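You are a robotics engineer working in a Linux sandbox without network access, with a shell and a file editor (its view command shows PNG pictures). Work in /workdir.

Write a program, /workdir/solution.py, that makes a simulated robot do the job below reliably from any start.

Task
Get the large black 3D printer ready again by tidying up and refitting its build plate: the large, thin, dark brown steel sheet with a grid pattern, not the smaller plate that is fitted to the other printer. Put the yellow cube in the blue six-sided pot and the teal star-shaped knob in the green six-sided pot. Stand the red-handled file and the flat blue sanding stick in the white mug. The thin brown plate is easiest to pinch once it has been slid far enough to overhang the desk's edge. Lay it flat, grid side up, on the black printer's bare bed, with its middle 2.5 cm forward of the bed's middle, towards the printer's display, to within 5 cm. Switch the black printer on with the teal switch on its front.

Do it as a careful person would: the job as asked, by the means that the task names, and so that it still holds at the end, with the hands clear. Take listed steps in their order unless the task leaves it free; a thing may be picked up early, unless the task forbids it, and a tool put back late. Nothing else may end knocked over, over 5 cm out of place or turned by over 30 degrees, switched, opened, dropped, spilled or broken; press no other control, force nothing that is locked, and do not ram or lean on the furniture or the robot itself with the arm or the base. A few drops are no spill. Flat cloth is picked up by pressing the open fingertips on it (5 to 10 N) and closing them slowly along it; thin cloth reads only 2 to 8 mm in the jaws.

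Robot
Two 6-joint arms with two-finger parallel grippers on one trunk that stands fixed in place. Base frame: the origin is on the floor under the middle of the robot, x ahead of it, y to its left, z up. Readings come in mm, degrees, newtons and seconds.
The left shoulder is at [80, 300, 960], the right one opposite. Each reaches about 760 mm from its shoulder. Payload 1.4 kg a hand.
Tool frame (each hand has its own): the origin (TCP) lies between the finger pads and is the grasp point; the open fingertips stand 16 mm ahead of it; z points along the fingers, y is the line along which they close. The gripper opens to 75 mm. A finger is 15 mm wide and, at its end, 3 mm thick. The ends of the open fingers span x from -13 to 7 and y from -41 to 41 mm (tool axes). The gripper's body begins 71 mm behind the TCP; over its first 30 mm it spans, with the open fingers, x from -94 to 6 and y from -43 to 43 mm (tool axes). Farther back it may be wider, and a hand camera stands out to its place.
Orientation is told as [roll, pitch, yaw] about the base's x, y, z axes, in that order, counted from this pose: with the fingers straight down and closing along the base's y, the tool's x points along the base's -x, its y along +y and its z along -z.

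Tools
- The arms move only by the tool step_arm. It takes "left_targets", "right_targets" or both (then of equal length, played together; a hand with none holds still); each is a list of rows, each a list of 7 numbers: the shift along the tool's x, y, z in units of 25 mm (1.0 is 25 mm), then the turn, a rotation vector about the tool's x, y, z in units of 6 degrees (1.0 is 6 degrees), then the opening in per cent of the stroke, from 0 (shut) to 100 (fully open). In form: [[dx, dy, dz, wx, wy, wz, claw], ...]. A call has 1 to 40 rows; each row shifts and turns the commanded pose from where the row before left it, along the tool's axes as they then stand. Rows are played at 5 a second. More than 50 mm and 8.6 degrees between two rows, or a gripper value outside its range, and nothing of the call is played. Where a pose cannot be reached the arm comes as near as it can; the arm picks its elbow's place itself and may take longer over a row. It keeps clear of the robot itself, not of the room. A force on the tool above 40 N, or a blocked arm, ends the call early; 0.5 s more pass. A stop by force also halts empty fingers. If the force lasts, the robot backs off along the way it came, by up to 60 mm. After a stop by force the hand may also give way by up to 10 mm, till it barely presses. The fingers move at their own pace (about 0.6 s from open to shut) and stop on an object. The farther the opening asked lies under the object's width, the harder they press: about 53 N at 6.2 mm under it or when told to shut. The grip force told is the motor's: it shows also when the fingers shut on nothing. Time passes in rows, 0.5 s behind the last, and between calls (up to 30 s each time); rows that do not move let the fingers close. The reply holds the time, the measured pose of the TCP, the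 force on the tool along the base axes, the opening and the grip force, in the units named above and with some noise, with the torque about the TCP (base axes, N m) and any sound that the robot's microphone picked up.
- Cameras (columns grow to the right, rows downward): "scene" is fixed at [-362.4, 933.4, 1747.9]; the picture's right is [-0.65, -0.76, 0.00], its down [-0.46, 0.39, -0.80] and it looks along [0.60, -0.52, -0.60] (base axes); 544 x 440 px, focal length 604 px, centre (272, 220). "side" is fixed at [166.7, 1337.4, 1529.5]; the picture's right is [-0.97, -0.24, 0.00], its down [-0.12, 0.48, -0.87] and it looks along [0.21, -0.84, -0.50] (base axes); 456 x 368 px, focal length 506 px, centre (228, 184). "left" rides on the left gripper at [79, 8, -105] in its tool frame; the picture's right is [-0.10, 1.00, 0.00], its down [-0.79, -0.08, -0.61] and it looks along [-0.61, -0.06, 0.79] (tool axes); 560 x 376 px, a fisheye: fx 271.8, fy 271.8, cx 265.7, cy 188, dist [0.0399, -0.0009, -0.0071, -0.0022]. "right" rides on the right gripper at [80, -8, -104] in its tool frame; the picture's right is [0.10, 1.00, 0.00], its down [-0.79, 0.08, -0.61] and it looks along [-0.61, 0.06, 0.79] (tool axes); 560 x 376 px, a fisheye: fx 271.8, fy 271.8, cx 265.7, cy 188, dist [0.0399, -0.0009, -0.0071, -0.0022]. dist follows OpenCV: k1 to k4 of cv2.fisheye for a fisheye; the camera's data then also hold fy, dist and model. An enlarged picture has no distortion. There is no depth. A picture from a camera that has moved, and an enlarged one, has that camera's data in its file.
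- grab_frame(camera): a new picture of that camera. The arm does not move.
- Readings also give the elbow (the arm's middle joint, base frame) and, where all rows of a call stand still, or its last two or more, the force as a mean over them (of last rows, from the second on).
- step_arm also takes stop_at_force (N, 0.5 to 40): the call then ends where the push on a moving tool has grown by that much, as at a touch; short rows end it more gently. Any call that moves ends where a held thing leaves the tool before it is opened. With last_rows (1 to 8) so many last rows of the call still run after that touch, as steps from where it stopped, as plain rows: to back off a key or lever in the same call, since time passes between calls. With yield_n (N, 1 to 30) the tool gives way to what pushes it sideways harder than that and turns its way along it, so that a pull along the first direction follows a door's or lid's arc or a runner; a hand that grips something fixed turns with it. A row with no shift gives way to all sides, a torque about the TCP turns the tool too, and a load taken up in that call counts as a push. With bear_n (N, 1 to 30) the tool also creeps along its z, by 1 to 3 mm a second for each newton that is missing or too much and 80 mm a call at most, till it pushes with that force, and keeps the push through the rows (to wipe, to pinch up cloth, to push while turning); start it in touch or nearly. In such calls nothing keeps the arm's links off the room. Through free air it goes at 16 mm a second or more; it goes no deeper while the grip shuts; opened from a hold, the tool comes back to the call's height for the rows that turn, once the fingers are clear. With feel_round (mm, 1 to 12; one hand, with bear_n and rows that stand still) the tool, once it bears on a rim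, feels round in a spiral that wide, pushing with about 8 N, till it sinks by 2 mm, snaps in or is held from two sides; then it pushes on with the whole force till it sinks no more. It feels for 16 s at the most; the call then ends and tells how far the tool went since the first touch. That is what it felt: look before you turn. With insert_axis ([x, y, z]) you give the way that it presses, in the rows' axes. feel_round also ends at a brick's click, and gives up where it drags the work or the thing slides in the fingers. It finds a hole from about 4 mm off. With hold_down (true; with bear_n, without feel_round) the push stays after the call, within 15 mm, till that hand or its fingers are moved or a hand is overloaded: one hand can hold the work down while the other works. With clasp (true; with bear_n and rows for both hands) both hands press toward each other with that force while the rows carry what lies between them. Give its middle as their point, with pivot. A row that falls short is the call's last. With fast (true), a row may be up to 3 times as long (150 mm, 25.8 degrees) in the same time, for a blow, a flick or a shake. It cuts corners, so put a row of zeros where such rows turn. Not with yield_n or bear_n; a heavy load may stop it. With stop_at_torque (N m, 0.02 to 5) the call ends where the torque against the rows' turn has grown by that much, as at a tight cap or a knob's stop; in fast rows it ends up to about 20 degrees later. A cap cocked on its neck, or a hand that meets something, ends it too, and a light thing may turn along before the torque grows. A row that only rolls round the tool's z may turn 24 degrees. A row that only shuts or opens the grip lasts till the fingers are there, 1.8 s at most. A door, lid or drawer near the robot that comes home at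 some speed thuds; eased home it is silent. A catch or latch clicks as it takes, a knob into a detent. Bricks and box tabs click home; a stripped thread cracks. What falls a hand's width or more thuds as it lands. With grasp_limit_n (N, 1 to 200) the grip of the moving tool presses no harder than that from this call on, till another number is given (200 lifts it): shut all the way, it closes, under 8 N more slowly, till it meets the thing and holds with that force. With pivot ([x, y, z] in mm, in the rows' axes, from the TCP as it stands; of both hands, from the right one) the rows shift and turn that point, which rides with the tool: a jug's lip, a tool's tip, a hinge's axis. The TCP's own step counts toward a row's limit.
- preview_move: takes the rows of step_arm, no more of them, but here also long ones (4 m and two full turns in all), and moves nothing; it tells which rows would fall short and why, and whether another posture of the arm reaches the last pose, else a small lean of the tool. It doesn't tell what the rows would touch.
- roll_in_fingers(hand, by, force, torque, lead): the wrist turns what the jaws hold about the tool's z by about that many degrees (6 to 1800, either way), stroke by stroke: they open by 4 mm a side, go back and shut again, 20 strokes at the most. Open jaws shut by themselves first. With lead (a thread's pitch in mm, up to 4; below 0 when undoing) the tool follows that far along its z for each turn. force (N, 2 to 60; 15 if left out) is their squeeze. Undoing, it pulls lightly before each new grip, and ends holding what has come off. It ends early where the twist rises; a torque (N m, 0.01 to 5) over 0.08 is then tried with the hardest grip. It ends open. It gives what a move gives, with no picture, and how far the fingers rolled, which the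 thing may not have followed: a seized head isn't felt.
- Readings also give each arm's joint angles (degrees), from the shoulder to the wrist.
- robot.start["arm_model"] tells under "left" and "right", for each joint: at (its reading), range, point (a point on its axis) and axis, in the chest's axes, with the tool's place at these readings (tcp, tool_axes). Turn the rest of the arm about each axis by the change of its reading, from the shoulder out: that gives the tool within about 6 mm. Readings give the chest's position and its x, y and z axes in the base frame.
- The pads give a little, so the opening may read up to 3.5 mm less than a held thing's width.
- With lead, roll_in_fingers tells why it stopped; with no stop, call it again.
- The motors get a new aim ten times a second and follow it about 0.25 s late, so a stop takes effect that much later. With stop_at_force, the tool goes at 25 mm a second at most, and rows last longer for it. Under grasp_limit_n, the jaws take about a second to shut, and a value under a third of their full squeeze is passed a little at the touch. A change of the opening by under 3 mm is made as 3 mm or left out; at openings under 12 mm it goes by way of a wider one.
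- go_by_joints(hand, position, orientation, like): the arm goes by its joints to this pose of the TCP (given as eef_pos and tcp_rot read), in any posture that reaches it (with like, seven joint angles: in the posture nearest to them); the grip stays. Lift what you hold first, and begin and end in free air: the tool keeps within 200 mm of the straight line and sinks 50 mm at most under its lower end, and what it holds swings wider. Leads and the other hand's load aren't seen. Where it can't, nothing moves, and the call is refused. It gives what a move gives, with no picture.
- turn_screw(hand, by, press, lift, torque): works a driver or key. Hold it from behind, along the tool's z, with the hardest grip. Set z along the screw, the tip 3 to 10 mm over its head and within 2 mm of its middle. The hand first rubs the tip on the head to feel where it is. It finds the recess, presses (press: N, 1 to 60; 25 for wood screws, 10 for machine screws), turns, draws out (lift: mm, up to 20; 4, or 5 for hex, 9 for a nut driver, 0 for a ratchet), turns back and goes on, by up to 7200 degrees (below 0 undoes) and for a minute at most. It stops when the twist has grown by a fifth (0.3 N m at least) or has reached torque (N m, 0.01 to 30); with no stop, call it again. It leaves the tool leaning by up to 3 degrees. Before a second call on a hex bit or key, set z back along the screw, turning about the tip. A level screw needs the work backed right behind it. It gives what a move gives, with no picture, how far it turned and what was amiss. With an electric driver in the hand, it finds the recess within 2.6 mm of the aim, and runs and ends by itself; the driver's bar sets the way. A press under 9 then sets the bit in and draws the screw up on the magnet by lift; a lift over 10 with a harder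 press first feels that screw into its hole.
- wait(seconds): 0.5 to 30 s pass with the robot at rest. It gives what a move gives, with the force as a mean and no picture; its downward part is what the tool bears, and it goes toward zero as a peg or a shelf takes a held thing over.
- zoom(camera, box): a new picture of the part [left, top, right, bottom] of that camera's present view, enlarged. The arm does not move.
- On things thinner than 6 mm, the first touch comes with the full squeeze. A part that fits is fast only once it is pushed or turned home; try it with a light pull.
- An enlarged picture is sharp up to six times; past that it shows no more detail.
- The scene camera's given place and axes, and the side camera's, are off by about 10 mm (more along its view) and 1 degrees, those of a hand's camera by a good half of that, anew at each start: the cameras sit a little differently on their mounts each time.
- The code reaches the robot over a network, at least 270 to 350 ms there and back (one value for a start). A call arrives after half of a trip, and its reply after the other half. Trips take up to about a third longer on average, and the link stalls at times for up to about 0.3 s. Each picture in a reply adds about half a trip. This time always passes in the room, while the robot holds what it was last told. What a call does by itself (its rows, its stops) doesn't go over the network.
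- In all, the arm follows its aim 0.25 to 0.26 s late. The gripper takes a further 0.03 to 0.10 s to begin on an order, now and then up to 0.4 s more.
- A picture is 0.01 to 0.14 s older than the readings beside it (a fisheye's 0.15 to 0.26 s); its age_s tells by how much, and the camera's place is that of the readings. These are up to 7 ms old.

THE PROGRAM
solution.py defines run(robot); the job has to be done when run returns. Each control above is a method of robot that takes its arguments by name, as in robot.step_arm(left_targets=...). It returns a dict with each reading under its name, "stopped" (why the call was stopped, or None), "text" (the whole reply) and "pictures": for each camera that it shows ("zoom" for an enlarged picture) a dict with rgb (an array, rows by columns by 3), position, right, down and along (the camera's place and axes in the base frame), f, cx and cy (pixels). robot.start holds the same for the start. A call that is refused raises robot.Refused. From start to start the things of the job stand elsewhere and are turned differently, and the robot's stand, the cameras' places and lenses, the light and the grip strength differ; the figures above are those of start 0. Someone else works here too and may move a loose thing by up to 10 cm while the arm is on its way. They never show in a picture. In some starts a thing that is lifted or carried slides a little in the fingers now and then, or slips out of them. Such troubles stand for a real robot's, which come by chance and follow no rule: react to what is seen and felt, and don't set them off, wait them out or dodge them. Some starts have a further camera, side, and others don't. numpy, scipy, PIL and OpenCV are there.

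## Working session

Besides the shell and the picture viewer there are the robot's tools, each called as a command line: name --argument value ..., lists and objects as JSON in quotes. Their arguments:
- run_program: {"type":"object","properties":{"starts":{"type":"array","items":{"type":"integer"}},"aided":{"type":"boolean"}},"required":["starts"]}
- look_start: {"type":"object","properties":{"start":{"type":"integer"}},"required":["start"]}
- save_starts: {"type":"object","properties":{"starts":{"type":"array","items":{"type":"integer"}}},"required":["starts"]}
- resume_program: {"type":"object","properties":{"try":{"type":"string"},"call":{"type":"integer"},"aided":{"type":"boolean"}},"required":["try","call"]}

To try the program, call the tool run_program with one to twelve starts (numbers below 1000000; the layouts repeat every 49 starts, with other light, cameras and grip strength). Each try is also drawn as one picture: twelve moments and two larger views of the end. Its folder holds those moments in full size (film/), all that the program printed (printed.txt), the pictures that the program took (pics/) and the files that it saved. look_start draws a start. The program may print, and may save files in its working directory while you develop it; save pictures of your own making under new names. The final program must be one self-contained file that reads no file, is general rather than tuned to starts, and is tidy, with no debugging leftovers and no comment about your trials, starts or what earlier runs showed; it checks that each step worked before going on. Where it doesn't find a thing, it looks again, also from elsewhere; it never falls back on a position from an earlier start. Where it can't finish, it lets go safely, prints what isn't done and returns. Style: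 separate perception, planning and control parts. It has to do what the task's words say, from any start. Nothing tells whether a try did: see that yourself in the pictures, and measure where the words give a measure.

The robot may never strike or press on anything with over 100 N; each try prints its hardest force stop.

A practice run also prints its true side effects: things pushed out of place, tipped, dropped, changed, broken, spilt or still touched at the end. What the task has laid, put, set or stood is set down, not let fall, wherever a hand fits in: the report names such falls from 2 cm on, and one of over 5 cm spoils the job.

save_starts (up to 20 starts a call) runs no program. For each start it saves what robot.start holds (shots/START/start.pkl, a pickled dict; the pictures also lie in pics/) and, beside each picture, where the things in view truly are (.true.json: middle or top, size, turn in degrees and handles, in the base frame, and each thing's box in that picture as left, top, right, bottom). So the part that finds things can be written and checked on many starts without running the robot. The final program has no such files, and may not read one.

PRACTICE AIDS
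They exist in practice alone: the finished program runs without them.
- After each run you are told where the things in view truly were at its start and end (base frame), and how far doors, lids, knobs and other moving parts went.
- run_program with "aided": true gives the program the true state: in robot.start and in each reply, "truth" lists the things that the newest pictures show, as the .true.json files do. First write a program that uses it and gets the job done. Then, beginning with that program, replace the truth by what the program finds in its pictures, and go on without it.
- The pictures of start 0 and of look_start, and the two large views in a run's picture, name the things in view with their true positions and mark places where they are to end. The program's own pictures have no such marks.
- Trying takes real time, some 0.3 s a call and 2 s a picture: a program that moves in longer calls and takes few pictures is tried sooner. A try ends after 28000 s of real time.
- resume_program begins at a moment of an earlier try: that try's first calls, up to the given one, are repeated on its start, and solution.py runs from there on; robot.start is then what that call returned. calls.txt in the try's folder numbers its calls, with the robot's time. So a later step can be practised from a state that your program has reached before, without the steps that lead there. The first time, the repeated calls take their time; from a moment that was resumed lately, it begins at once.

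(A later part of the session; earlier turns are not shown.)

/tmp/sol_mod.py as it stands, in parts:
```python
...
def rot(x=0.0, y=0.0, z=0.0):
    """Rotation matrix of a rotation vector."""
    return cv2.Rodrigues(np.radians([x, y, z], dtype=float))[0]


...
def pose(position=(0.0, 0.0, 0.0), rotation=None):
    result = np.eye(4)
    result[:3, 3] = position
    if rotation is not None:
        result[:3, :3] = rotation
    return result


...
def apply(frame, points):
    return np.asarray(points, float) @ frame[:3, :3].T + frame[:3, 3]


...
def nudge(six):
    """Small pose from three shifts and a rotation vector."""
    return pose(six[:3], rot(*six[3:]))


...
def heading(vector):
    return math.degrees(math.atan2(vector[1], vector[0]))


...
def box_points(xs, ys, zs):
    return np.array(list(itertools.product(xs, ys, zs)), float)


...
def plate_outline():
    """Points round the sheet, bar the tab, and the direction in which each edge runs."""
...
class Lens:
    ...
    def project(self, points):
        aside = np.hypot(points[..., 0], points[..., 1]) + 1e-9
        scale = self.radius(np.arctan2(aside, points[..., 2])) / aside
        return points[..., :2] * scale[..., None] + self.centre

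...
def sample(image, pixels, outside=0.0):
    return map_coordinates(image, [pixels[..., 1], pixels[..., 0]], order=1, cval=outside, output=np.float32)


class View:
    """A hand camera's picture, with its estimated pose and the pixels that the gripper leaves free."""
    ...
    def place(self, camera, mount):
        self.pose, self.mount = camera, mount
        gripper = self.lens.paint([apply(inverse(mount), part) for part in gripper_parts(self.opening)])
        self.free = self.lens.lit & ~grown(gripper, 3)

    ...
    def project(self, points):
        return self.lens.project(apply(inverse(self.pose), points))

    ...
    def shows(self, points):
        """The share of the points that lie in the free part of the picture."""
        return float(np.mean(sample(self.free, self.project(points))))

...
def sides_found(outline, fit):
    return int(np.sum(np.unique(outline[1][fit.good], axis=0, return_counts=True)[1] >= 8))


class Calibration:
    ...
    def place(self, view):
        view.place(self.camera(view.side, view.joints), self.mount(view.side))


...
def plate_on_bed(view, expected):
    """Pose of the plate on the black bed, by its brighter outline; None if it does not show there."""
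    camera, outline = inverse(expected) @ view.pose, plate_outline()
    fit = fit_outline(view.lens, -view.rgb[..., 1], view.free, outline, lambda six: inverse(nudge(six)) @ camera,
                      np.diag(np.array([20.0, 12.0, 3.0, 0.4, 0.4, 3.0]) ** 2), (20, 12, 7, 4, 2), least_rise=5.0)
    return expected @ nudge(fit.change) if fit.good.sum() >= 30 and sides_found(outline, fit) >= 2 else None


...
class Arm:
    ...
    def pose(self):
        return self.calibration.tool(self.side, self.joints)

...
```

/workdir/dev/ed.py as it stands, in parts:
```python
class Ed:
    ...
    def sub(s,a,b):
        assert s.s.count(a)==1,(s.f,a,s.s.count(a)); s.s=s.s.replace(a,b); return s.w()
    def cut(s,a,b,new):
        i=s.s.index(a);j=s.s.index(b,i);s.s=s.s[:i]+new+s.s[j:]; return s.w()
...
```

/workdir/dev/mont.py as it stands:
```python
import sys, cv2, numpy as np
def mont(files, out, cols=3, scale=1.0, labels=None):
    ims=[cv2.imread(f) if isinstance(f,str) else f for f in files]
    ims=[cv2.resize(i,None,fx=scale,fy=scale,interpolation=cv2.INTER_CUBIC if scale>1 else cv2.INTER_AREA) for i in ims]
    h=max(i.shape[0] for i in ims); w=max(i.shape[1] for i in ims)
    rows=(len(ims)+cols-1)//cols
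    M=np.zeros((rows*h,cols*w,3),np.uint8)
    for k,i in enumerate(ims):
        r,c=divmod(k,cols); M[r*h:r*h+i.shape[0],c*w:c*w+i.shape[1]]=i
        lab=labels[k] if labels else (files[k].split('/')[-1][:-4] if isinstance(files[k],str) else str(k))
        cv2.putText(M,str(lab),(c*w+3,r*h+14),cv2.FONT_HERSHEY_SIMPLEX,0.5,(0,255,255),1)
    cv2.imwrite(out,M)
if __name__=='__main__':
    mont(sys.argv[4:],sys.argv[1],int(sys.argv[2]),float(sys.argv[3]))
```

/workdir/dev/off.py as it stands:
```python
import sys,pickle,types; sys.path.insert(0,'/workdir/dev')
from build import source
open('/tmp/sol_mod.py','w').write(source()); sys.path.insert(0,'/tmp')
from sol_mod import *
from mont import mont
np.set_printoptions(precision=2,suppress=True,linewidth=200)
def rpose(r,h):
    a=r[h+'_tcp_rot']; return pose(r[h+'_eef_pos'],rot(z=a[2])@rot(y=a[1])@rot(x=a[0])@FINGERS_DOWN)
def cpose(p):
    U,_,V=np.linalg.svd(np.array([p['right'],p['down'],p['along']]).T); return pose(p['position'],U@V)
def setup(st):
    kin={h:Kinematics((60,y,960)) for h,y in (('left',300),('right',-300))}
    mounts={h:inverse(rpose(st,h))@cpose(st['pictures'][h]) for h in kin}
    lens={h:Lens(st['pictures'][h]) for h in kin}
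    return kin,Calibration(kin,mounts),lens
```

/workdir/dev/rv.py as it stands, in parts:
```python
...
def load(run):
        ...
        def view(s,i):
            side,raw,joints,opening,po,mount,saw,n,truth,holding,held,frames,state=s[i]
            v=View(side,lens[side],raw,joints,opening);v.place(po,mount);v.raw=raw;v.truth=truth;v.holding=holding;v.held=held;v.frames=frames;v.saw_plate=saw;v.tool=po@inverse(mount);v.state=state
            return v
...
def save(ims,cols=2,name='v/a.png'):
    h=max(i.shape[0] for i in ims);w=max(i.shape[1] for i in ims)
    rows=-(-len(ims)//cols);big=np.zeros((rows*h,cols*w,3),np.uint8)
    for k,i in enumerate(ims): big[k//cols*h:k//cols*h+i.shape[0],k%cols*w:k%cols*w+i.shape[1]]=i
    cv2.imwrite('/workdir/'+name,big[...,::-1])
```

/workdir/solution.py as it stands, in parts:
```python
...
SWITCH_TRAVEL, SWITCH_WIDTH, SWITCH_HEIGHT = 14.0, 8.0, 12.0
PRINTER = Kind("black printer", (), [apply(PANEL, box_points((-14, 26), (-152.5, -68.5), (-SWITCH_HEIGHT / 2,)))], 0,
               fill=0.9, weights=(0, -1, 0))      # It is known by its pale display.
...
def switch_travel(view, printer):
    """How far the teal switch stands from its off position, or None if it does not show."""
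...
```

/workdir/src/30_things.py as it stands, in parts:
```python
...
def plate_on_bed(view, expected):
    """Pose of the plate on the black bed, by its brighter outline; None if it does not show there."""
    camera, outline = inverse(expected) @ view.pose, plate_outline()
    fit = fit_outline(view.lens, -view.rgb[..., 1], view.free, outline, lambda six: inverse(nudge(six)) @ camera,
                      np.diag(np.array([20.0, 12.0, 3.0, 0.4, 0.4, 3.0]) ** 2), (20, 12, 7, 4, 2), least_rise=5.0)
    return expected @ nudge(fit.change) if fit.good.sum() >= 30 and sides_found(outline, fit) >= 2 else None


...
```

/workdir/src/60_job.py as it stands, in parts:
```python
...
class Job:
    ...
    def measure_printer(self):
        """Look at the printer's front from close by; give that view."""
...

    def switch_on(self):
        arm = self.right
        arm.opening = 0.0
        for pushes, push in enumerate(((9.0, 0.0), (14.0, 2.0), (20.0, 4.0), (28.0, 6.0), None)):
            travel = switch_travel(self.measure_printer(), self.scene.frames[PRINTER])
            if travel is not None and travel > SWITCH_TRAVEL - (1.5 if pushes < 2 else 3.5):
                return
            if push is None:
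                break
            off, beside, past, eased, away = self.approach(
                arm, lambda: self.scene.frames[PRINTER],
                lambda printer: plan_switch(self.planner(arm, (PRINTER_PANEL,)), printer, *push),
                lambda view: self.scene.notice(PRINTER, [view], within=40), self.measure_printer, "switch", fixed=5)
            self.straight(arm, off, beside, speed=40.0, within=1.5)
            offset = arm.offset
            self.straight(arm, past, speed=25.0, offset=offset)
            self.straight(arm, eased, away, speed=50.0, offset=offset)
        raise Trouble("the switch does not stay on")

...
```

```bash
cd /workdir && cat src/50_control.py; cat dev/rv.py; cat dev/dbg.py; cat dev/build.py; ls dev runs | head -120
```

```text
# ======================================================================================
# Control
# ======================================================================================


def read_pose(reply, side):
    roll, pitch, yaw = reply[side + "_tcp_rot"]
    return pose(reply[side + "_eef_pos"], rot(z=yaw) @ rot(y=pitch) @ rot(x=roll) @ FINGERS_DOWN)


def camera_pose(picture):
    left, _, right = np.linalg.svd(np.array([picture["right"], picture["down"], picture["along"]]).T)
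    return pose(picture["position"], left @ right)


class Arm:
    """Drives one arm along joint paths, making up for the play that friction leaves in its joints."""

    PLAY = np.array([0.23, 0.8, 0.45, 0.38, 0.35, 0.3])

    def __init__(self, robot, side, calibration):
        self.robot, self.side, self.calibration = robot, side, calibration
        self.kinematics = calibration.kinematics[side]
        self.lens = Lens(robot.start["pictures"][side])
        self._take(robot.start)
        self.restart()
        self.opening = FULL_OPENING

    def _take(self, reply):
        self.reading = read_pose(reply, self.side)
        self.joints = self.kinematics.solve(self.reading)
        self.width = reply[self.side + "_grip_width"]

    @property
    def pose(self):
        return self.calibration.tool(self.side, self.joints)

    @property
    def offset(self):
        """How far the command lies beyond the joints, play aside: the mark of a load or a touch."""
        return self.kinematics.solve(self.aim) - self.joints - self.PLAY * self.way

    @property
    def lag(self):
        return gap(self.aim, self.reading)

    def restart(self):
        """Count the next move from where the arm is, as the robot does once it has given up an aim."""
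        self.aim, self.way = self.reading, np.zeros(6)

    def _send(self, aims):
        goals = []
        for start, end in zip([self.aim, *aims], aims):
            parts = max(1, math.ceil(gap(start, end) / 42))
            goals += [between(start, end, part / parts) for part in range(1, parts + 1)]
        for first in range(0, len(goals), 40):
            batch = goals[first:first + 40]
            steps = [difference(*leg) / (25, 25, 25, 6, 6, 6) for leg in zip([self.aim, *batch], batch)]
            rows = [[*step.tolist(), 100 * self.opening / FULL_OPENING] for step in steps]
            try:
                reply = self.robot.step_arm(**{self.side + "_targets": rows})
            except self.robot.Refused as refusal:
                raise Trouble(f"the {self.side} arm refused a move: {refusal}") from refusal
            self._take(reply)
            self.aim = batch[-1]
            overtaxed = "out of reach" in reply["text"]
            stop = reply["stopped"] or self.lag > (45 if overtaxed else 70) and "it fell short"
            if reply["stopped"] or overtaxed:
                self.restart()
            if stop:
                raise Trouble(f"the {self.side} arm did not get there: {stop}")

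    def follow(self, path, speed=180.0, offset=0.0):
        """Go through joint waypoints, easing in and out; the speed is in millimetres a second.

        A nearly straight elbow is given extra time, as the hand then lags behind its readings.
        """
        path = np.array([self.joints, *path])
        margins = [self.kinematics.margin(joints) for joints in path]
        if min(margins[1:]) < min(0.7, margins[0] - 1.0):
            raise Trouble(f"the way is out of the {self.side} arm's reach")
        poses = [self.kinematics.forward(joints) for joints in path]
        stretching = 0.9 * speed * np.abs(np.diff([self.kinematics.stretch(joints) for joints in path]))
        marks = np.cumsum(np.r_[0.0, np.maximum([gap(*leg) for leg in zip(poses, poses[1:])], stretching + 1e-6)])
        for count in itertools.count(2):
            ramp = np.arange(count) + 0.6
            shares = np.minimum(1.0, np.minimum(ramp / 2.5, ramp[::-1] / 3))
            if marks[-1] / shares.sum() <= speed / 5:
                break
        aims, last = [], self.joints
        for mark in marks[-1] * np.cumsum(shares) / shares.sum():
            joints = np.array([np.interp(mark, marks, column) for column in path.T])
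            moved = np.abs(joints - last) > 0.06
            self.way, last = np.where(moved, np.sign(joints - last), self.way), np.where(moved, joints, last)
            aims.append(self.kinematics.forward(joints + offset + self.PLAY * self.way))
        self._send(aims)

    def settle(self, joints, within, tries=2):
        """Let the arm come to rest, and then take up what it is still short of these joints."""
        for attempt in range(1 + tries):
            if gap(self.reading, self.kinematics.forward(joints)) <= within:
                break
            miss = (joints - self.joints) * (attempt > 0)
            turning = miss * self.way < -0.25
            self.way = np.where(turning | (self.way == 0), np.sign(miss), self.way)
            step = miss * (miss * self.way > 0) + 1.4 * self.PLAY * self.way * turning
            self._send([self.kinematics.forward(self.kinematics.solve(self.aim) + step)])

    def relax(self):
        """Stop pressing on whatever the hand touches."""
        self._send([self.kinematics.forward(self.joints + self.PLAY * self.way)])

    def grip(self, opening):
        self.opening = float(np.clip(opening, 0.0, FULL_OPENING))
        self._send([self.aim])

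    def look(self):
        picture = self.robot.grab_frame(camera=self.side)["pictures"][self.side]
        tool = camera_pose(picture) @ inverse(self.calibration.mounts[self.side])
        view = View(self.side, self.lens, picture["rgb"], self.kinematics.solve(tool), self.width)
        self.calibration.place(view)
        return view


# replay helper: load the views of a run
from off import *
def load(run):
    import glob
    d=glob.glob('/workdir/runs/%s*'%run)[0]
    pics,vs=pickle.load(open(d+'/views.pkl','rb'))
    lens={h:Lens(pics[h]) for h in pics}
    out=[]
    class L(list):
        def view(s,i):
            side,raw,joints,opening,po,mount,saw,n,truth,holding,held,frames,state=s[i]
            v=View(side,lens[side],raw,joints,opening);v.place(po,mount);v.raw=raw;v.truth=truth;v.holding=holding;v.held=held;v.frames=frames;v.saw_plate=saw;v.tool=po@inverse(mount);v.state=state
            return v
    return L(vs)
KINDS={k.name:k for k in (CUBE,KNOB,STICK,FILE,BLUE_POT,GREEN_POT,MUG,PRINTER)}
def draw(v,items,scale=2):
    im=cv2.resize(v.raw,None,fx=scale,fy=scale,interpolation=cv2.INTER_CUBIC)
    for kind,frame,col in items:
        pts,_=silhouette(kind.face or kind.parts,(inverse(frame)@v.pose)[:3,3])
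        if kind is FILE: pts=np.r_[pts,[[x,y,6] for x in range(35,126,4) for y in (-5,5)]]
        for p in v.project(apply(frame,pts)):
            cv2.circle(im,(int((p[0]+.5)*scale),int((p[1]+.5)*scale)),1,col,-1)
    return im
def save(ims,cols=2,name='v/a.png'):
    h=max(i.shape[0] for i in ims);w=max(i.shape[1] for i in ims)
    rows=-(-len(ims)//cols);big=np.zeros((rows*h,cols*w,3),np.uint8)
    for k,i in enumerate(ims): big[k//cols*h:k//cols*h+i.shape[0],k%cols*w:k%cols*w+i.shape[1]]=i
    cv2.imwrite('/workdir/'+name,big[...,::-1])
import pickle, time, traceback, functools
np.set_printoptions(precision=1,suppress=True,linewidth=220)
_OUT=open('out.txt','w');_S={'t':0.0,'n':0,'truth':{},'depth':0,'views':[]}
def _p(*a): print('%6.1f #%d'%(_S['t'],_S['n']),'  '*_S['depth'],*a,file=_OUT,flush=True)
_TN={'yellow cube':'test cube','teal knob':'printed star knob','file':'hand file','sanding stick':'sanding stick'}
def _held(job):
    t=_S.pop('fresh',None);k=job.holding
    if not (t and k): return []
    f=job.left.pose@job.held;c=apply(f,(np.mean(k.span),0,k.height/2));d=np.array(t['centre'])-c
    out=['| d',d,'foot',t['foot_top_z'][0]]
    if k.is_rod:
        L=np.ptp(k.span);e=t['foot_top_z'][1]-t['foot_top_z'][0];R=math.hypot(L,k.height)
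        out+=['el %.0f/%.0f'%(abs(math.degrees(math.asin(f[2,0]))),math.degrees(math.asin(min(1,e/R))-math.atan2(k.height,L))),'tilt %.0f/%d'%(math.degrees(math.acos(f[2,2])),t['tilt'])]
    return out
_tk=Arm._take
def _take(s,r): s.reply=r;_tk(s,r)
Arm._take=_take
_ji=Job.__init__
def _jinit(s,r): _ji(s,r);_S['job']=s
Job.__init__=_jinit
class _Robot:
    def __init__(s,r): s.r=r;s.start=r.start;s.Refused=r.Refused;s.note(r.start)
    def note(s,rep):
        _S['t']=rep.get('time',_S['t'])
        for t in rep.get('truth',[]) or []:
            k=t['name']+(str(round(t['yaw']/8)) if 'pot' in t['name'] else '');old=_S['truth'].get(k);_S['truth'][k]=t
            f=lambda t:(t.get('centre'),t.get('yaw'),t.get('tilt'),t.get('foot_top_z'),t.get('now'))
            job=_S.get('job');hold=job and job.holding and _TN[job.holding.name]==k
            if old is not None and f(old)!=f(t) and not hold and any(w in k for w in ('cube','knob','file','stick','pot','mug','plate','portal','spool','switch')):
                if 'now' in t or 'centre' not in t or np.abs(np.subtract(t['centre'],old['centre'])).max()>1.5: _p('   TRUTH',k,*f(t))
                else: _S['truth'][k]=dict(t,centre=old['centre'])
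            if hold: _S['fresh']=t
    def __getattr__(s,n):
        def call(**k):
            rep=getattr(s.r,n)(**k);_S['n']+=1;s.note(rep)
            if rep.get('stopped'): _p('STOP',rep['stopped'])
            for l in rep['text'].splitlines():
                if n=='step_arm' and not l.startswith(('time','left_','right_','chest')) and 'joints allow' not in l and l!=rep.get('stopped'): _p('TEXT',l[:200])
            return rep
        return call
def _wrap(cls,name,show=None):
    f=getattr(cls,name)
    def g(self,*a,**k):
        if show is None: _p(name,*[getattr(x,'name',getattr(x,'side','')) for x in a]);_S['depth']+=1
        try: r=f(self,*a,**k)
        except Trouble as e:
            if show is None: _p('!',e)
            raise
        finally:
            if show is None: _S['depth']-=1
        if show: show(self,r,*a,**k)
        return r
    setattr(cls,name,g)
for _n in 'find_printer survey_printer find_plate calibrate survey pick put_in_pot stand_in_mug locate hand_over carry_plate seat_plate switch_on let_go pinch_tab'.split(): _wrap(Job,_n)
def _arm(a): return (a.side[0],a.pose[:3,3].round().astype(int),'F',np.array(a.reply[a.side+'_force']).round().astype(int),'w',a.width,*(_held(_S['job']) if a.side=='left' else []))
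_wrap(Job,'straight',lambda s,r,a,*g,**k:_p('st',*_arm(a),'err',(a.pose-g[-1])[:3,3],'%.1f'%np.linalg.norm(difference(a.pose,g[-1])[3:])))
_wrap(Job,'travel',lambda s,r,a,g,**k:_p('tr',*_arm(a),'q',a.joints.round().astype(int)))
_wrap(Arm,'grip',lambda s,r,*a,**k:_p('grip',a,*_arm(s)))
def _look(s,v,a):
    _p('look',len(_S['views']),'plate',v.saw_plate,s.calibration.state[40:],)
    _S['views'].append((v.side,v.raw,v.joints,v.opening,v.pose,v.mount,v.saw_plate,_S['n'],dict(_S['truth']),s.holding and s.holding.name,s.held,{k.name:f for k,f in s.scene.frames.items()},s.calibration.state.copy()))
_wrap(Job,'look',_look)
_st=Job.straight
def _straight(s,arm,*g,**k):
    _st(s,arm,*g,**k)
    if EXTRA_LOOKS and arm is s.left and s.holding and s.holding.is_rod and apart(arm.pose,s.scene.frames[MUG])<70: s.look(arm)
Job.straight=_straight
EXTRA_LOOKS=False
_vi=View.__init__
def _init(s,side,lens,rgb,*a): _vi(s,side,lens,rgb,*a);s.raw=rgb
View.__init__=_init
def _fn(name,show):
    f=globals()[name]
    def g(*a,**k):
        r=f(*a,**k);show(r,*a,**k);return r
    globals()[name]=g
_fn('find',lambda r,v,kind,*a:r[1]>0.3 and _p('  find',kind.name,'%.2f'%r[1],r[0][:3,3],'%.0f'%heading(r[0][:2,0])))
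_fn('shows_inside',lambda r,*a:_p('  inside',r))
_fn('lean_scores',lambda r,*a:_p('  lean',LEAN_HEADINGS[r.argmax()],'%.2f'%r.max()))
_fn('hidden_by_mug',lambda r,*a:_p('  hidden',r))
_fn('switch_travel',lambda r,*a:_p('  travel',r))
_fn('plate_on_bed',lambda r,v,e:_p('  on bed',e[:3,3],None if r is None else (r[:3,3],heading(r[:2,0]))))
_wrap(Calibration,'use_fingers',lambda s,r,v:_p('  fingers',r,s.state[s.SLOTS[v[0].side]][6:12]))
_J=[]
_fo=Arm.follow
def _follow(s,path,speed=180.0,offset=0.0):
    q0=s.joints.copy();w0=s.way.copy();a0=s.kinematics.solve(s.aim);_fo(s,path,speed,offset)
    j=_S['job'];_J.append(dict(n=_S['n'],side=s.side,q0=q0,w0=w0,a0=a0,path=np.array(path),aim=s.kinematics.solve(s.aim),q=s.joints.copy(),way=s.way.copy(),speed=speed,offset=offset,hold=bool(j.holding and s.side=='left' or j.way_back),F=s.reply[s.side+'_force']))
Arm.follow=_follow
_se=Arm.settle
def _settle(s,q,*a):
    t=s.kinematics.forward(q);n=_S['n'];e=(s.reading-t)[:3,3];_se(s,q,*a);_p('settle',_S['n']-n,e,(s.reading-t)[:3,3])
Arm.settle=_settle
_run=run
def run(robot):
    try:
        r=_Robot(robot);_run(r)
        if 'truth' in robot.start: r.grab_frame(camera='scene');_p([(k,t.get('now')) for k,t in _S['truth'].items() if 'now' in t])
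    except Exception:
        traceback.print_exc(file=_OUT);print(traceback.format_exc()[-600:])
    finally:
        pickle.dump(_J,open('joints.pkl','wb'));_p('end');print('time',_S['t'])
        pickle.dump(({h:robot.start['pictures'][h] for h in ('left','right')},_S['views']),open('views.pkl','wb'))
import glob,sys
def source(extra=None, upto='99'):
    s=''.join(open(f).read().rstrip('\n')+'\n\n\n' for f in sorted(glob.glob('/workdir/src/*.py')) if f.split('/')[-1][:2]<=upto)
    if extra: s+=open(extra).read()
    return s.rstrip('\n')+'\n'
if __name__=='__main__':
    open('/workdir/solution.py','w').write(source(sys.argv[1] if len(sys.argv)>1 else None))
dev:
build.py
cam.py
col.py
col2.py
dbg.py
e1.py
e2.py
e3.py
e4.py
e5.py
e6.py
ed.py
fing.py
fit1.py
fit2.py
fr.py
inj.py
inj2.py
jj.py
kin.py
lg.sh
lib0.py
mont.py
mountstat.py
off.py
pr.py
rv.py
sm.py
t1.py
t10.py
t11.py
t12.py
t13.py
t14.py
t15.py
t16.py
t17.py
t2.py
t3.py
t4.py
t5.py
t6.py
t7.py
t8.py
t9.py
tab.py

runs:
004_start0
005_start0
005_start8
006_start0
007_start0
007_start3
007_start44
007_start5
008_start0
008_start3
008_start44
008_start5
009_start10
009_start12
009_start17
009_start19
009_start30
009_start34
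009_start44
009_start48
010_start0
010_start12
011_start0
012_start1
012_start2
012_start3
012_start4
013_start10
013_start12
013_start19
013_start5
013_start6
013_start7
014_start19
014_start20
014_start30
014_start34
014_start44
014_start6
015_start44
016_start44
017_start106
017_start109
017_start113
017_start124
017_start129
017_start146
017_start20
017_start44
018_start109
019_start109
020_start200
020_start201
020_start202
020_start203
020_start204
020_start205
020_start206
020_start207
020_start208
020_start209
021_start210
021_start211
021_start212
021_start213
021_start214
022_start210
022_start213
023_start215
023_start216
023_start217
```

```bash
cd /workdir && grep -l "on bed" runs/*/out.txt | wc -l; grep -B2 "on bed" runs/025_start279/out.txt; grep -B2 "on bed" runs/026_start279/out.txt; cat dev/off.py | head -30
```

```text
69
 240.0 #124    tr r [ 533 -332 1043] F [9 0 4] w 0.0 q [-4 40 36 77 -2  4]
 240.0 #125    look 31 plate False [523.5  13.2  -0.7]
 240.0 #125      on bed [ 703.  -351.8  886.9] (array([ 711.3, -339.6,  888.2]), -0.7729416388420349)
--
 253.2 #130    tr r [ 572 -320 1026] F [-11   0  -6] w 0.0 q [-2 38 47 61 -2  4]
 253.2 #131    look 32 plate False [523.5  13.2  -0.7]
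 253.2 #131      on bed [ 762.4 -337.8  887.1] (array([ 773.9, -337. ,  897.8]), -0.570972519223035)
 256.7 #141    tr r [ 529 -321 1028] F [9 0 4] w 0.0 q [-2 25 67 55 -3  4]
 256.7 #142    look 38 plate False [522.2  14.2  -0.3]
 256.7 #142      on bed [ 720.1 -337.6  887.3] (array([ 722. , -338.5,  887.9]), 0.2141317486746308)
--
 268.7 #147    tr r [ 574 -321 1026] F [-7  0 -4] w 0.0 q [-2 38 46 62 -2  3]
 268.7 #148    look 39 plate False [522.2  14.2  -0.3]
 268.7 #148      on bed [ 763.1 -338.8  887.6] (array([ 756.9, -336.1,  885.4]), -0.10041086164957196)
import sys,pickle,types; sys.path.insert(0,'/workdir/dev')
from build import source
open('/tmp/sol_mod.py','w').write(source()); sys.path.insert(0,'/tmp')
from sol_mod import *
from mont import mont
np.set_printoptions(precision=2,suppress=True,linewidth=200)
def rpose(r,h):
    a=r[h+'_tcp_rot']; return pose(r[h+'_eef_pos'],rot(z=a[2])@rot(y=a[1])@rot(x=a[0])@FINGERS_DOWN)
def cpose(p):
    U,_,V=np.linalg.svd(np.array([p['right'],p['down'],p['along']]).T); return pose(p['position'],U@V)
def setup(st):
    kin={h:Kinematics((60,y,960)) for h,y in (('left',300),('right',-300))}
    mounts={h:inverse(rpose(st,h))@cpose(st['pictures'][h]) for h in kin}
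    lens={h:Lens(st['pictures'][h]) for h in kin}
    return kin,Calibration(kin,mounts),lens
```

```bash
cd /workdir/dev && cat > t18.py <<'E'
from rv import *
import re,glob
items=[]
for f in sorted(glob.glob('/workdir/runs/*/out.txt')):
    run=f.split('/')[-2]
    if run<'017': continue
    L=open(f).read().splitlines()
    idx=None;got=[]
    for l in L:
        m=re.search(r'look (\d+) plate',l)
        if m: idx=int(m.group(1))
        m=re.search(r'on bed \[([^\]]*)\] (.*)',l)
        if m: got.append((idx,np.array(m.group(1).split(),float),m.group(2)))
    if not got: continue
    try: V=load(run)
    except Exception as e: print(run,e);continue
    for i,e,res in got:
        r=list(V[i]);
        v=V.view(i);pr=v.frames['black printer']
        m=re.search(r'\), (-?[\d.e-]+)\)',res)
        yaw=float(m.group(1)) if m else heading(pr[:2,0])
        items.append((run,i,r[:6],pose(e,rot(z=yaw)),pr,res,{h:0 for h in ()},v.lens))
pickle.dump(items,open('/tmp/bed.pkl','wb'))
print(len(items))
E
python3 t18.py
cat > t19.py <<'E'
from rv import *
items=pickle.load(open('/tmp/bed.pkl','rb'))
def mk(it):
    run,i,(side,raw,joints,opening,po,mount),e,pr,res,_,lens=it
    v=View(side,lens,raw,joints,opening);v.place(po,mount);v.raw=raw;return v
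if __name__=='__main__':
    ims=[]
    for it in items:
        if it[0] in ('025_start279','026_start279','024_start226'):
            v=mk(it);p=plate_on_bed(v,it[3])
            im=cv2.resize(np.clip(v.raw*1.6,0,255).astype(np.uint8),None,fx=1.5,fy=1.5,interpolation=cv2.INTER_CUBIC)
            if p is not None:
                for q in v.project(apply(p,plate_outline()[0])): cv2.circle(im,(int(q[0]*1.5),int(q[1]*1.5)),1,(255,0,0),-1)
            cv2.putText(im,it[0]+' %d'%it[1],(10,20),0,0.6,(255,255,0),2)
            ims.append(im)
    save(ims,2)
E
python3 t19.py
```

```text
74
```

View /workdir/v/a.png

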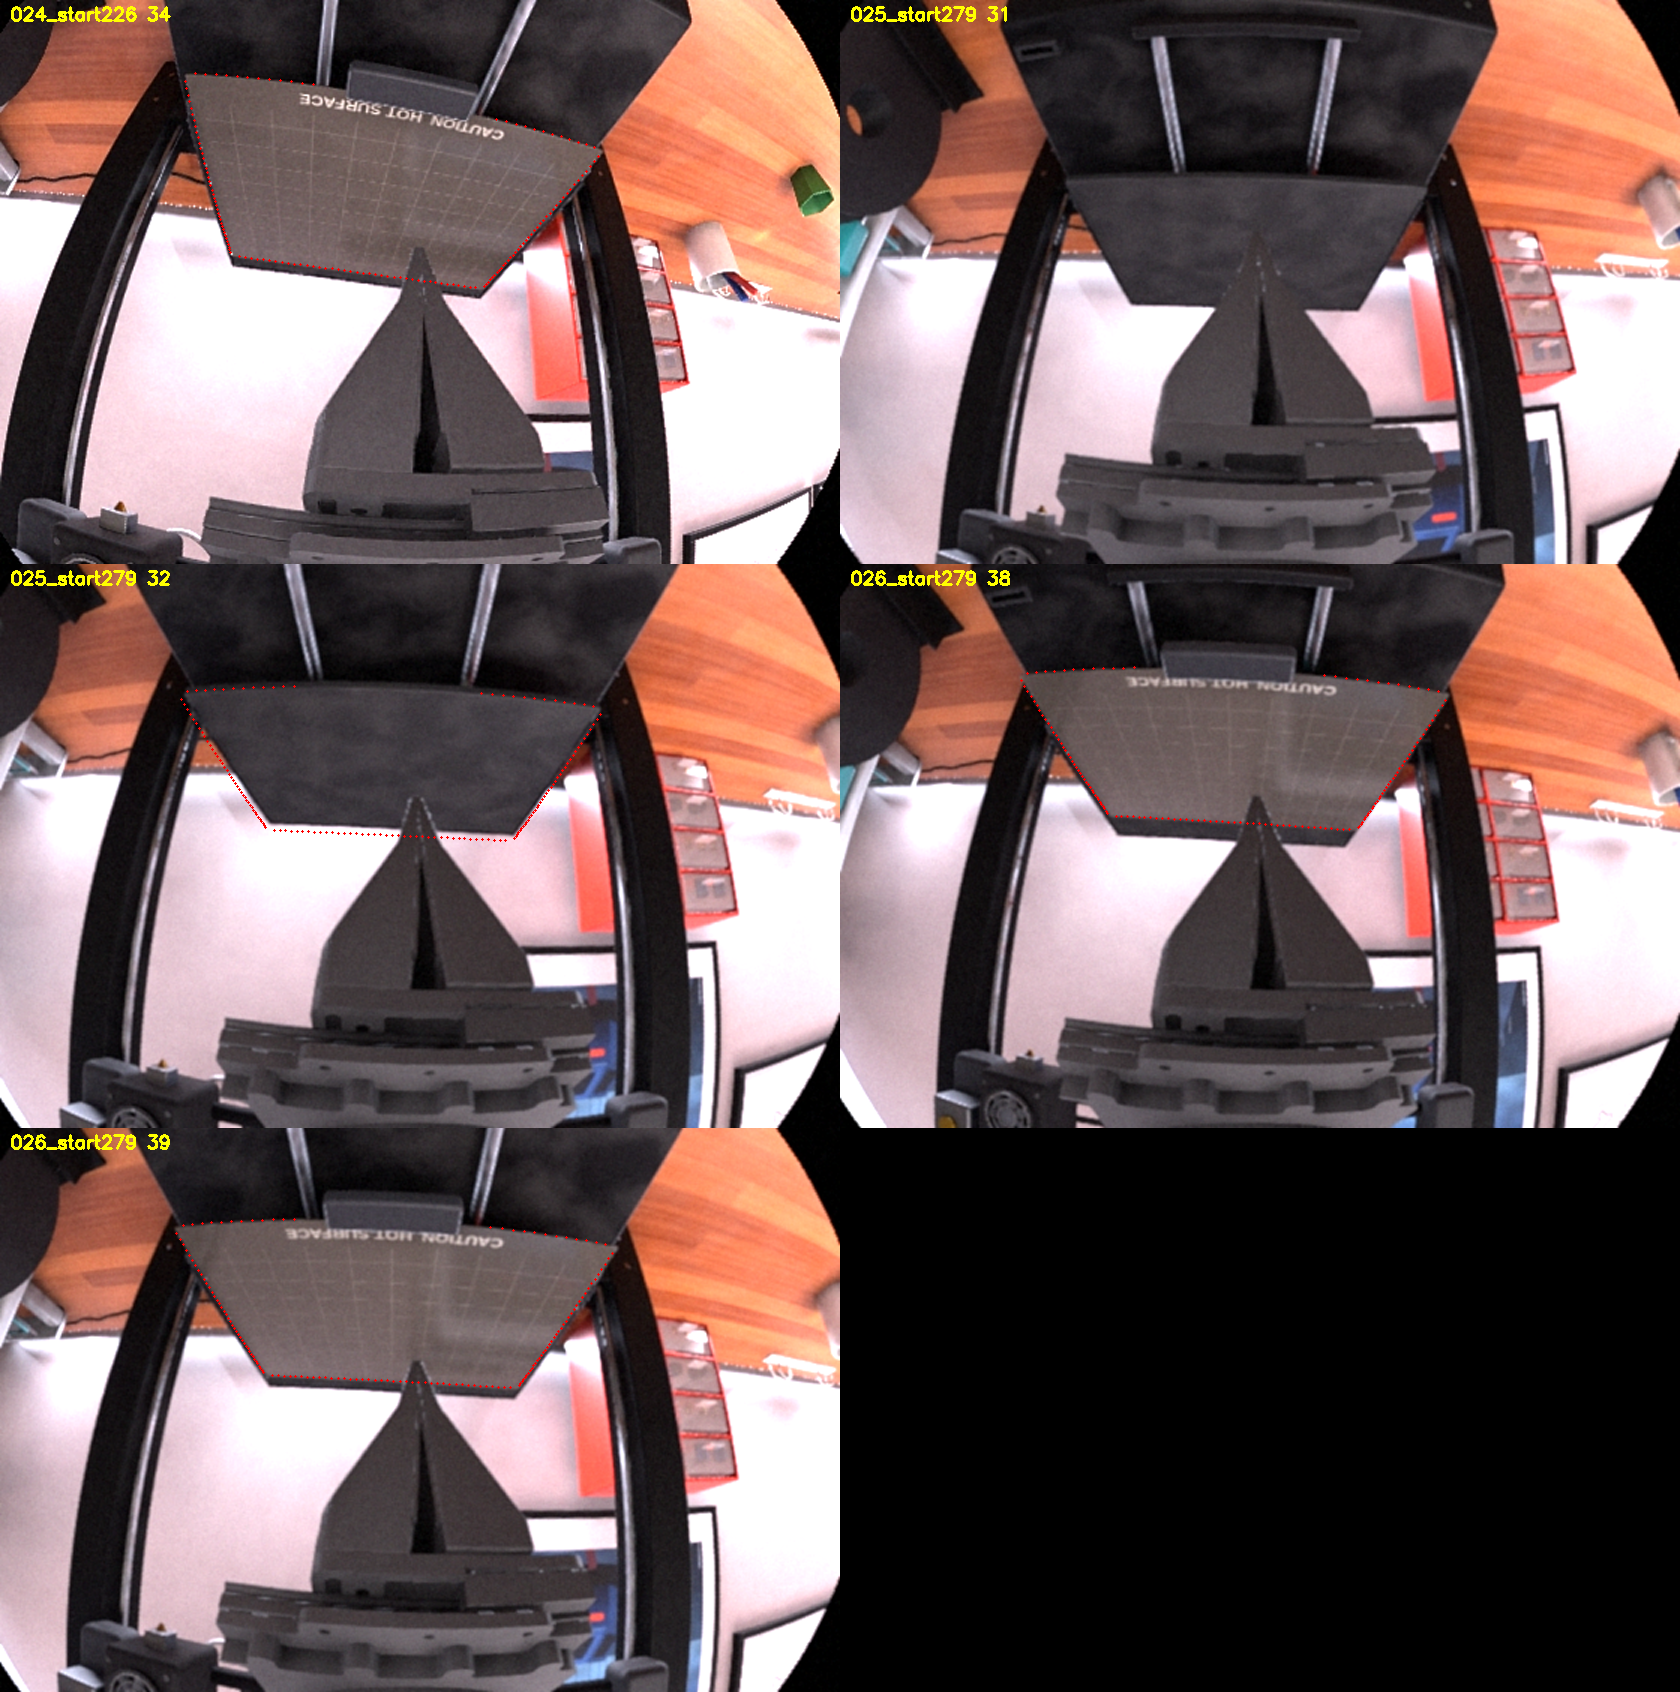

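```bash
cd /workdir/dev && cat > t20.py <<'E'
from t19 import *
out=[]
for it in items:
    v=mk(it);p=plate_on_bed(v,it[3])
    if p is None: print(it[0],it[1],'none',it[5]);continue
    g=v.rgb[...,1]
    band=box_points(np.arange(-124,-100,1.0),np.arange(-70,70,1.0),(0.7,))
    a=sample(g,v.project(apply(p,band)))
    body=box_points(np.arange(-90,0,4.0),np.arange(-130,130,4.0),(0.7,))
    b=sample(g,v.project(apply(p,body)))
    out.append((np.percentile(a,95)/np.median(b),it[0],it[1],np.percentile(a,95),np.median(a),np.median(b),np.median(b)/v.light))
for o in sorted(out): print('%.2f %s %d  p95 %.0f med %.0f body %.0f rel %.2f'%o)
E
python3 t20.py | (head -14; tail -4)
```

```text
025_start279 31 none (array([ 711.3, -339.6,  888.2]), -0.7729416388420349)
1.19 025_start279 32  p95 43 med 39 body 37 rel 0.24
1.65 023_start222 31  p95 124 med 73 body 75 rel 0.45
1.67 017_start124 32  p95 105 med 62 body 63 rel 0.43
1.69 026_start279 39  p95 102 med 61 body 60 rel 0.39
1.70 023_start222 32  p95 114 med 67 body 67 rel 0.44
1.70 020_start206 35  p95 100 med 59 body 59 rel 0.37
1.71 024_start234 31  p95 111 med 70 body 65 rel 0.43
1.71 020_start201 33  p95 94 med 54 body 55 rel 0.39
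1.71 026_start236 37  p95 114 med 67 body 67 rel 0.40
1.71 026_start279 38  p95 98 med 58 body 57 rel 0.38
1.72 023_start221 33  p95 78 med 46 body 45 rel 0.44
1.72 020_start202 32  p95 105 med 60 body 61 rel 0.39
1.73 020_start209 31  p95 98 med 55 body 57 rel 0.39
```

```bash
cd /workdir && python3 - <<'E'
import sys; sys.path.insert(0,'dev')
from ed import Ed
e=Ed('src/30_things.py')
e.sub('''    """Pose of the plate on the black bed, by its brighter outline; None if it does not show there."""''',
'''    """Pose of the plate on the black bed, by its brighter outline; None unless the lettering on its top shows."""''')
e.sub('''    return expected @ nudge(fit.change) if fit.good.sum() >= 30 and sides_found(outline, fit) >= 2 else None
''','''    plate = expected @ nudge(fit.change)
    lettering, sheet = (sample(view.rgb[..., 1], view.project(apply(plate, box_points(xs, range(-70, 70), (0.7,)))))
                        for xs in (range(-124, -100), range(-90, 0, 4)))
    lettered = np.percentile(lettering, 95) > 1.4 * np.median(sheet)
    return plate if lettered and fit.good.sum() >= 30 and sides_found(outline, fit) >= 2 else None
''')
E
cat dev/ed.py; grep -n "lettered" src/30_things.py; cd dev; python3 t20.py | (head -5; tail -2); cd ..; for f in runs/02[0-6]*/out.txt; do echo $(grep "  travel " $f | awk '{printf "%.1f ", $NF}') $(tail -2 $f | head -1 | grep -o "switch[^)]*)" | head -1) $(echo $f | cut -d/ -f2); done | sort -k2 -n | head -70
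```

```text
class Ed:
    def __init__(s,f): s.f='/workdir/'+f;s.s=open(s.f).read()
    def sub(s,a,b):
        assert s.s.count(a)==1,(s.f,a,s.s.count(a)); s.s=s.s.replace(a,b); return s.w()
    def cut(s,a,b,new):
        i=s.s.index(a);j=s.s.index(b,i);s.s=s.s[:i]+new+s.s[j:]; return s.w()
    def w(s): open(s.f,'w').write(s.s); return s
241:    lettered = np.percentile(lettering, 95) > 1.4 * np.median(sheet)
242:    return plate if lettered and fit.good.sum() >= 30 and sides_found(outline, fit) >= 2 else None
025_start279 31 none (array([ 711.3, -339.6,  888.2]), -0.7729416388420349)
025_start279 32 none (array([ 773.9, -337. ,  897.8]), -0.570972519223035)
1.65 023_start222 31  p95 124 med 73 body 75 rel 0.45
1.67 017_start124 32  p95 105 med 62 body 63 rel 0.43
1.69 026_start279 39  p95 102 med 61 body 60 rel 0.39
-0.6 11.6 switch', 12.4) 020_start207
-0.5 12.9 switch', 13.2) 026_start279
-0.8 12.9 switch', 14.0) 021_start212
-0.8 13.0 switch', 14.0) 024_start232
-1.1 13.0 switch', 14.0) 020_start200
-1.1 13.0 switch', 14.0) 021_start214
-1.1 13.0 switch', 14.0) 025_start246
-0.8 13.1 switch', 14.0) 021_start211
-0.8 13.1 switch', 14.0) 022_start210
-0.9 13.1 switch', 14.0) 020_start204
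-0.9 13.1 switch', 14.0) 021_start210
-0.9 13.1 switch', 14.0) 024_start226
-1.1 13.1 switch', 14.0) 025_start226
-1.2 13.1 switch', 14.0) 023_start226
-1.3 13.1 switch', 14.0) 023_start216
-0.5 13.2 switch', 14.0) 020_start201
-0.7 13.2 switch', 14.0) 024_start229
-0.9 13.2 switch', 14.0) 020_start209
-0.9 13.2 switch', 14.0) 024_start227
-0.9 13.2 switch', 14.0) 026_start275
-1.1 13.2 switch', 14.0) 024_start228
-0.4 13.3 switch', 14.0) 024_start230
-0.4 13.3 switch', 14.0) 026_start235
-0.6 13.3 switch', 14.0) 023_start223
-0.8 13.3 switch', 14.0) 020_start202
-0.8 13.3 switch', 14.0) 024_start233
-0.3 13.4 switch', 14.0) 024_start231
-0.9 13.4 switch', 14.0) 025_start275
-0.0 13.5 switch', 13.6) 021_start213
-0.4 13.5 switch', 14.0) 025_start231
-0.1 13.6 switch', 14.0) 024_start219
-0.4 13.6 switch', 14.0) 023_start220
-0.6 13.7 switch', 14.0) 020_start208
-0.7 13.7 switch', 14.0) 023_start224
-0.2 13.8 switch', 13.8) 025_start279
-0.2 13.8 switch', 14.0) 020_start206
-0.2 13.8 switch', 14.0) 023_start225
-0.4 13.8 switch', 14.0) 020_start203
-0.7 13.8 switch', 14.0) 026_start236
0.0 13.8 switch', 14.0) 023_start221
0.0 13.8 switch', 14.0) 024_start218
0.2 13.8 switch', 14.0) 023_start219
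-0.2 13.9 switch', 14.0) 023_start222
-0.6 13.9 switch', 14.0) 024_start220
0.1 14.0 switch', 14.0) 020_start205
-0.1 14.1 switch', 14.0) 025_start240
0.1 14.1 switch', 14.0) 023_start218
0.2 14.1 switch', 14.0) 022_start213
0.2 14.1 switch', 14.0) 023_start217
1.3 15.0 switch', 14.0) 024_start234
1.3 15.1 switch', 14.0) 023_start215
```

```bash
cd /workdir && python3 - <<'E'
import sys; sys.path.insert(0,'dev')
from ed import Ed
e=Ed('src/60_job.py')
e.cut('''    def switch_on(self):''','''            if push is None:''','''    def switch_on(self):
        """Slide the switch over, a little farther each time, until it is seen to have gone all its way."""
        arm, zero = self.right, 0.0
        arm.opening = 0.0
        for slack, push in ((0.5, (9, 0)), (0.5, (14, 2)), (1.5, (20, 4)), (3.5, (28, 6)), (3.5, None)):
            travel = switch_travel(self.measure_printer(), self.scene.frames[PRINTER]) or 0.0
            if abs(travel) < 2:
                zero = travel
            if travel - zero > SWITCH_TRAVEL - slack:
                return
''')
E
sed -n '/def switch_on/,/does not stay on/p' src/60_job.py; awk 'length>120' src/*.py; python3 dev/build.py && python3 -m py_compile solution.py && wc solution.py
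```

```text
    def switch_on(self):
        """Slide the switch over, a little farther each time, until it is seen to have gone all its way."""
        arm, zero = self.right, 0.0
        arm.opening = 0.0
        for slack, push in ((0.5, (9, 0)), (0.5, (14, 2)), (1.5, (20, 4)), (3.5, (28, 6)), (3.5, None)):
            travel = switch_travel(self.measure_printer(), self.scene.frames[PRINTER]) or 0.0
            if abs(travel) < 2:
                zero = travel
            if travel - zero > SWITCH_TRAVEL - slack:
                return
            if push is None:
                break
            off, beside, past, eased, away = self.approach(
                arm, lambda: self.scene.frames[PRINTER],
                lambda printer: plan_switch(self.planner(arm, (PRINTER_PANEL,)), printer, *push),
                lambda view: self.scene.notice(PRINTER, [view], within=40), self.measure_printer, "switch", fixed=5)
            self.straight(arm, off, beside, speed=40.0, within=1.5)
            offset = arm.offset
            self.straight(arm, past, speed=25.0, offset=offset)
            self.straight(arm, eased, away, speed=50.0, offset=offset)
        raise Trouble("the switch does not stay on")
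 1927 11445 94982 solution.py
```

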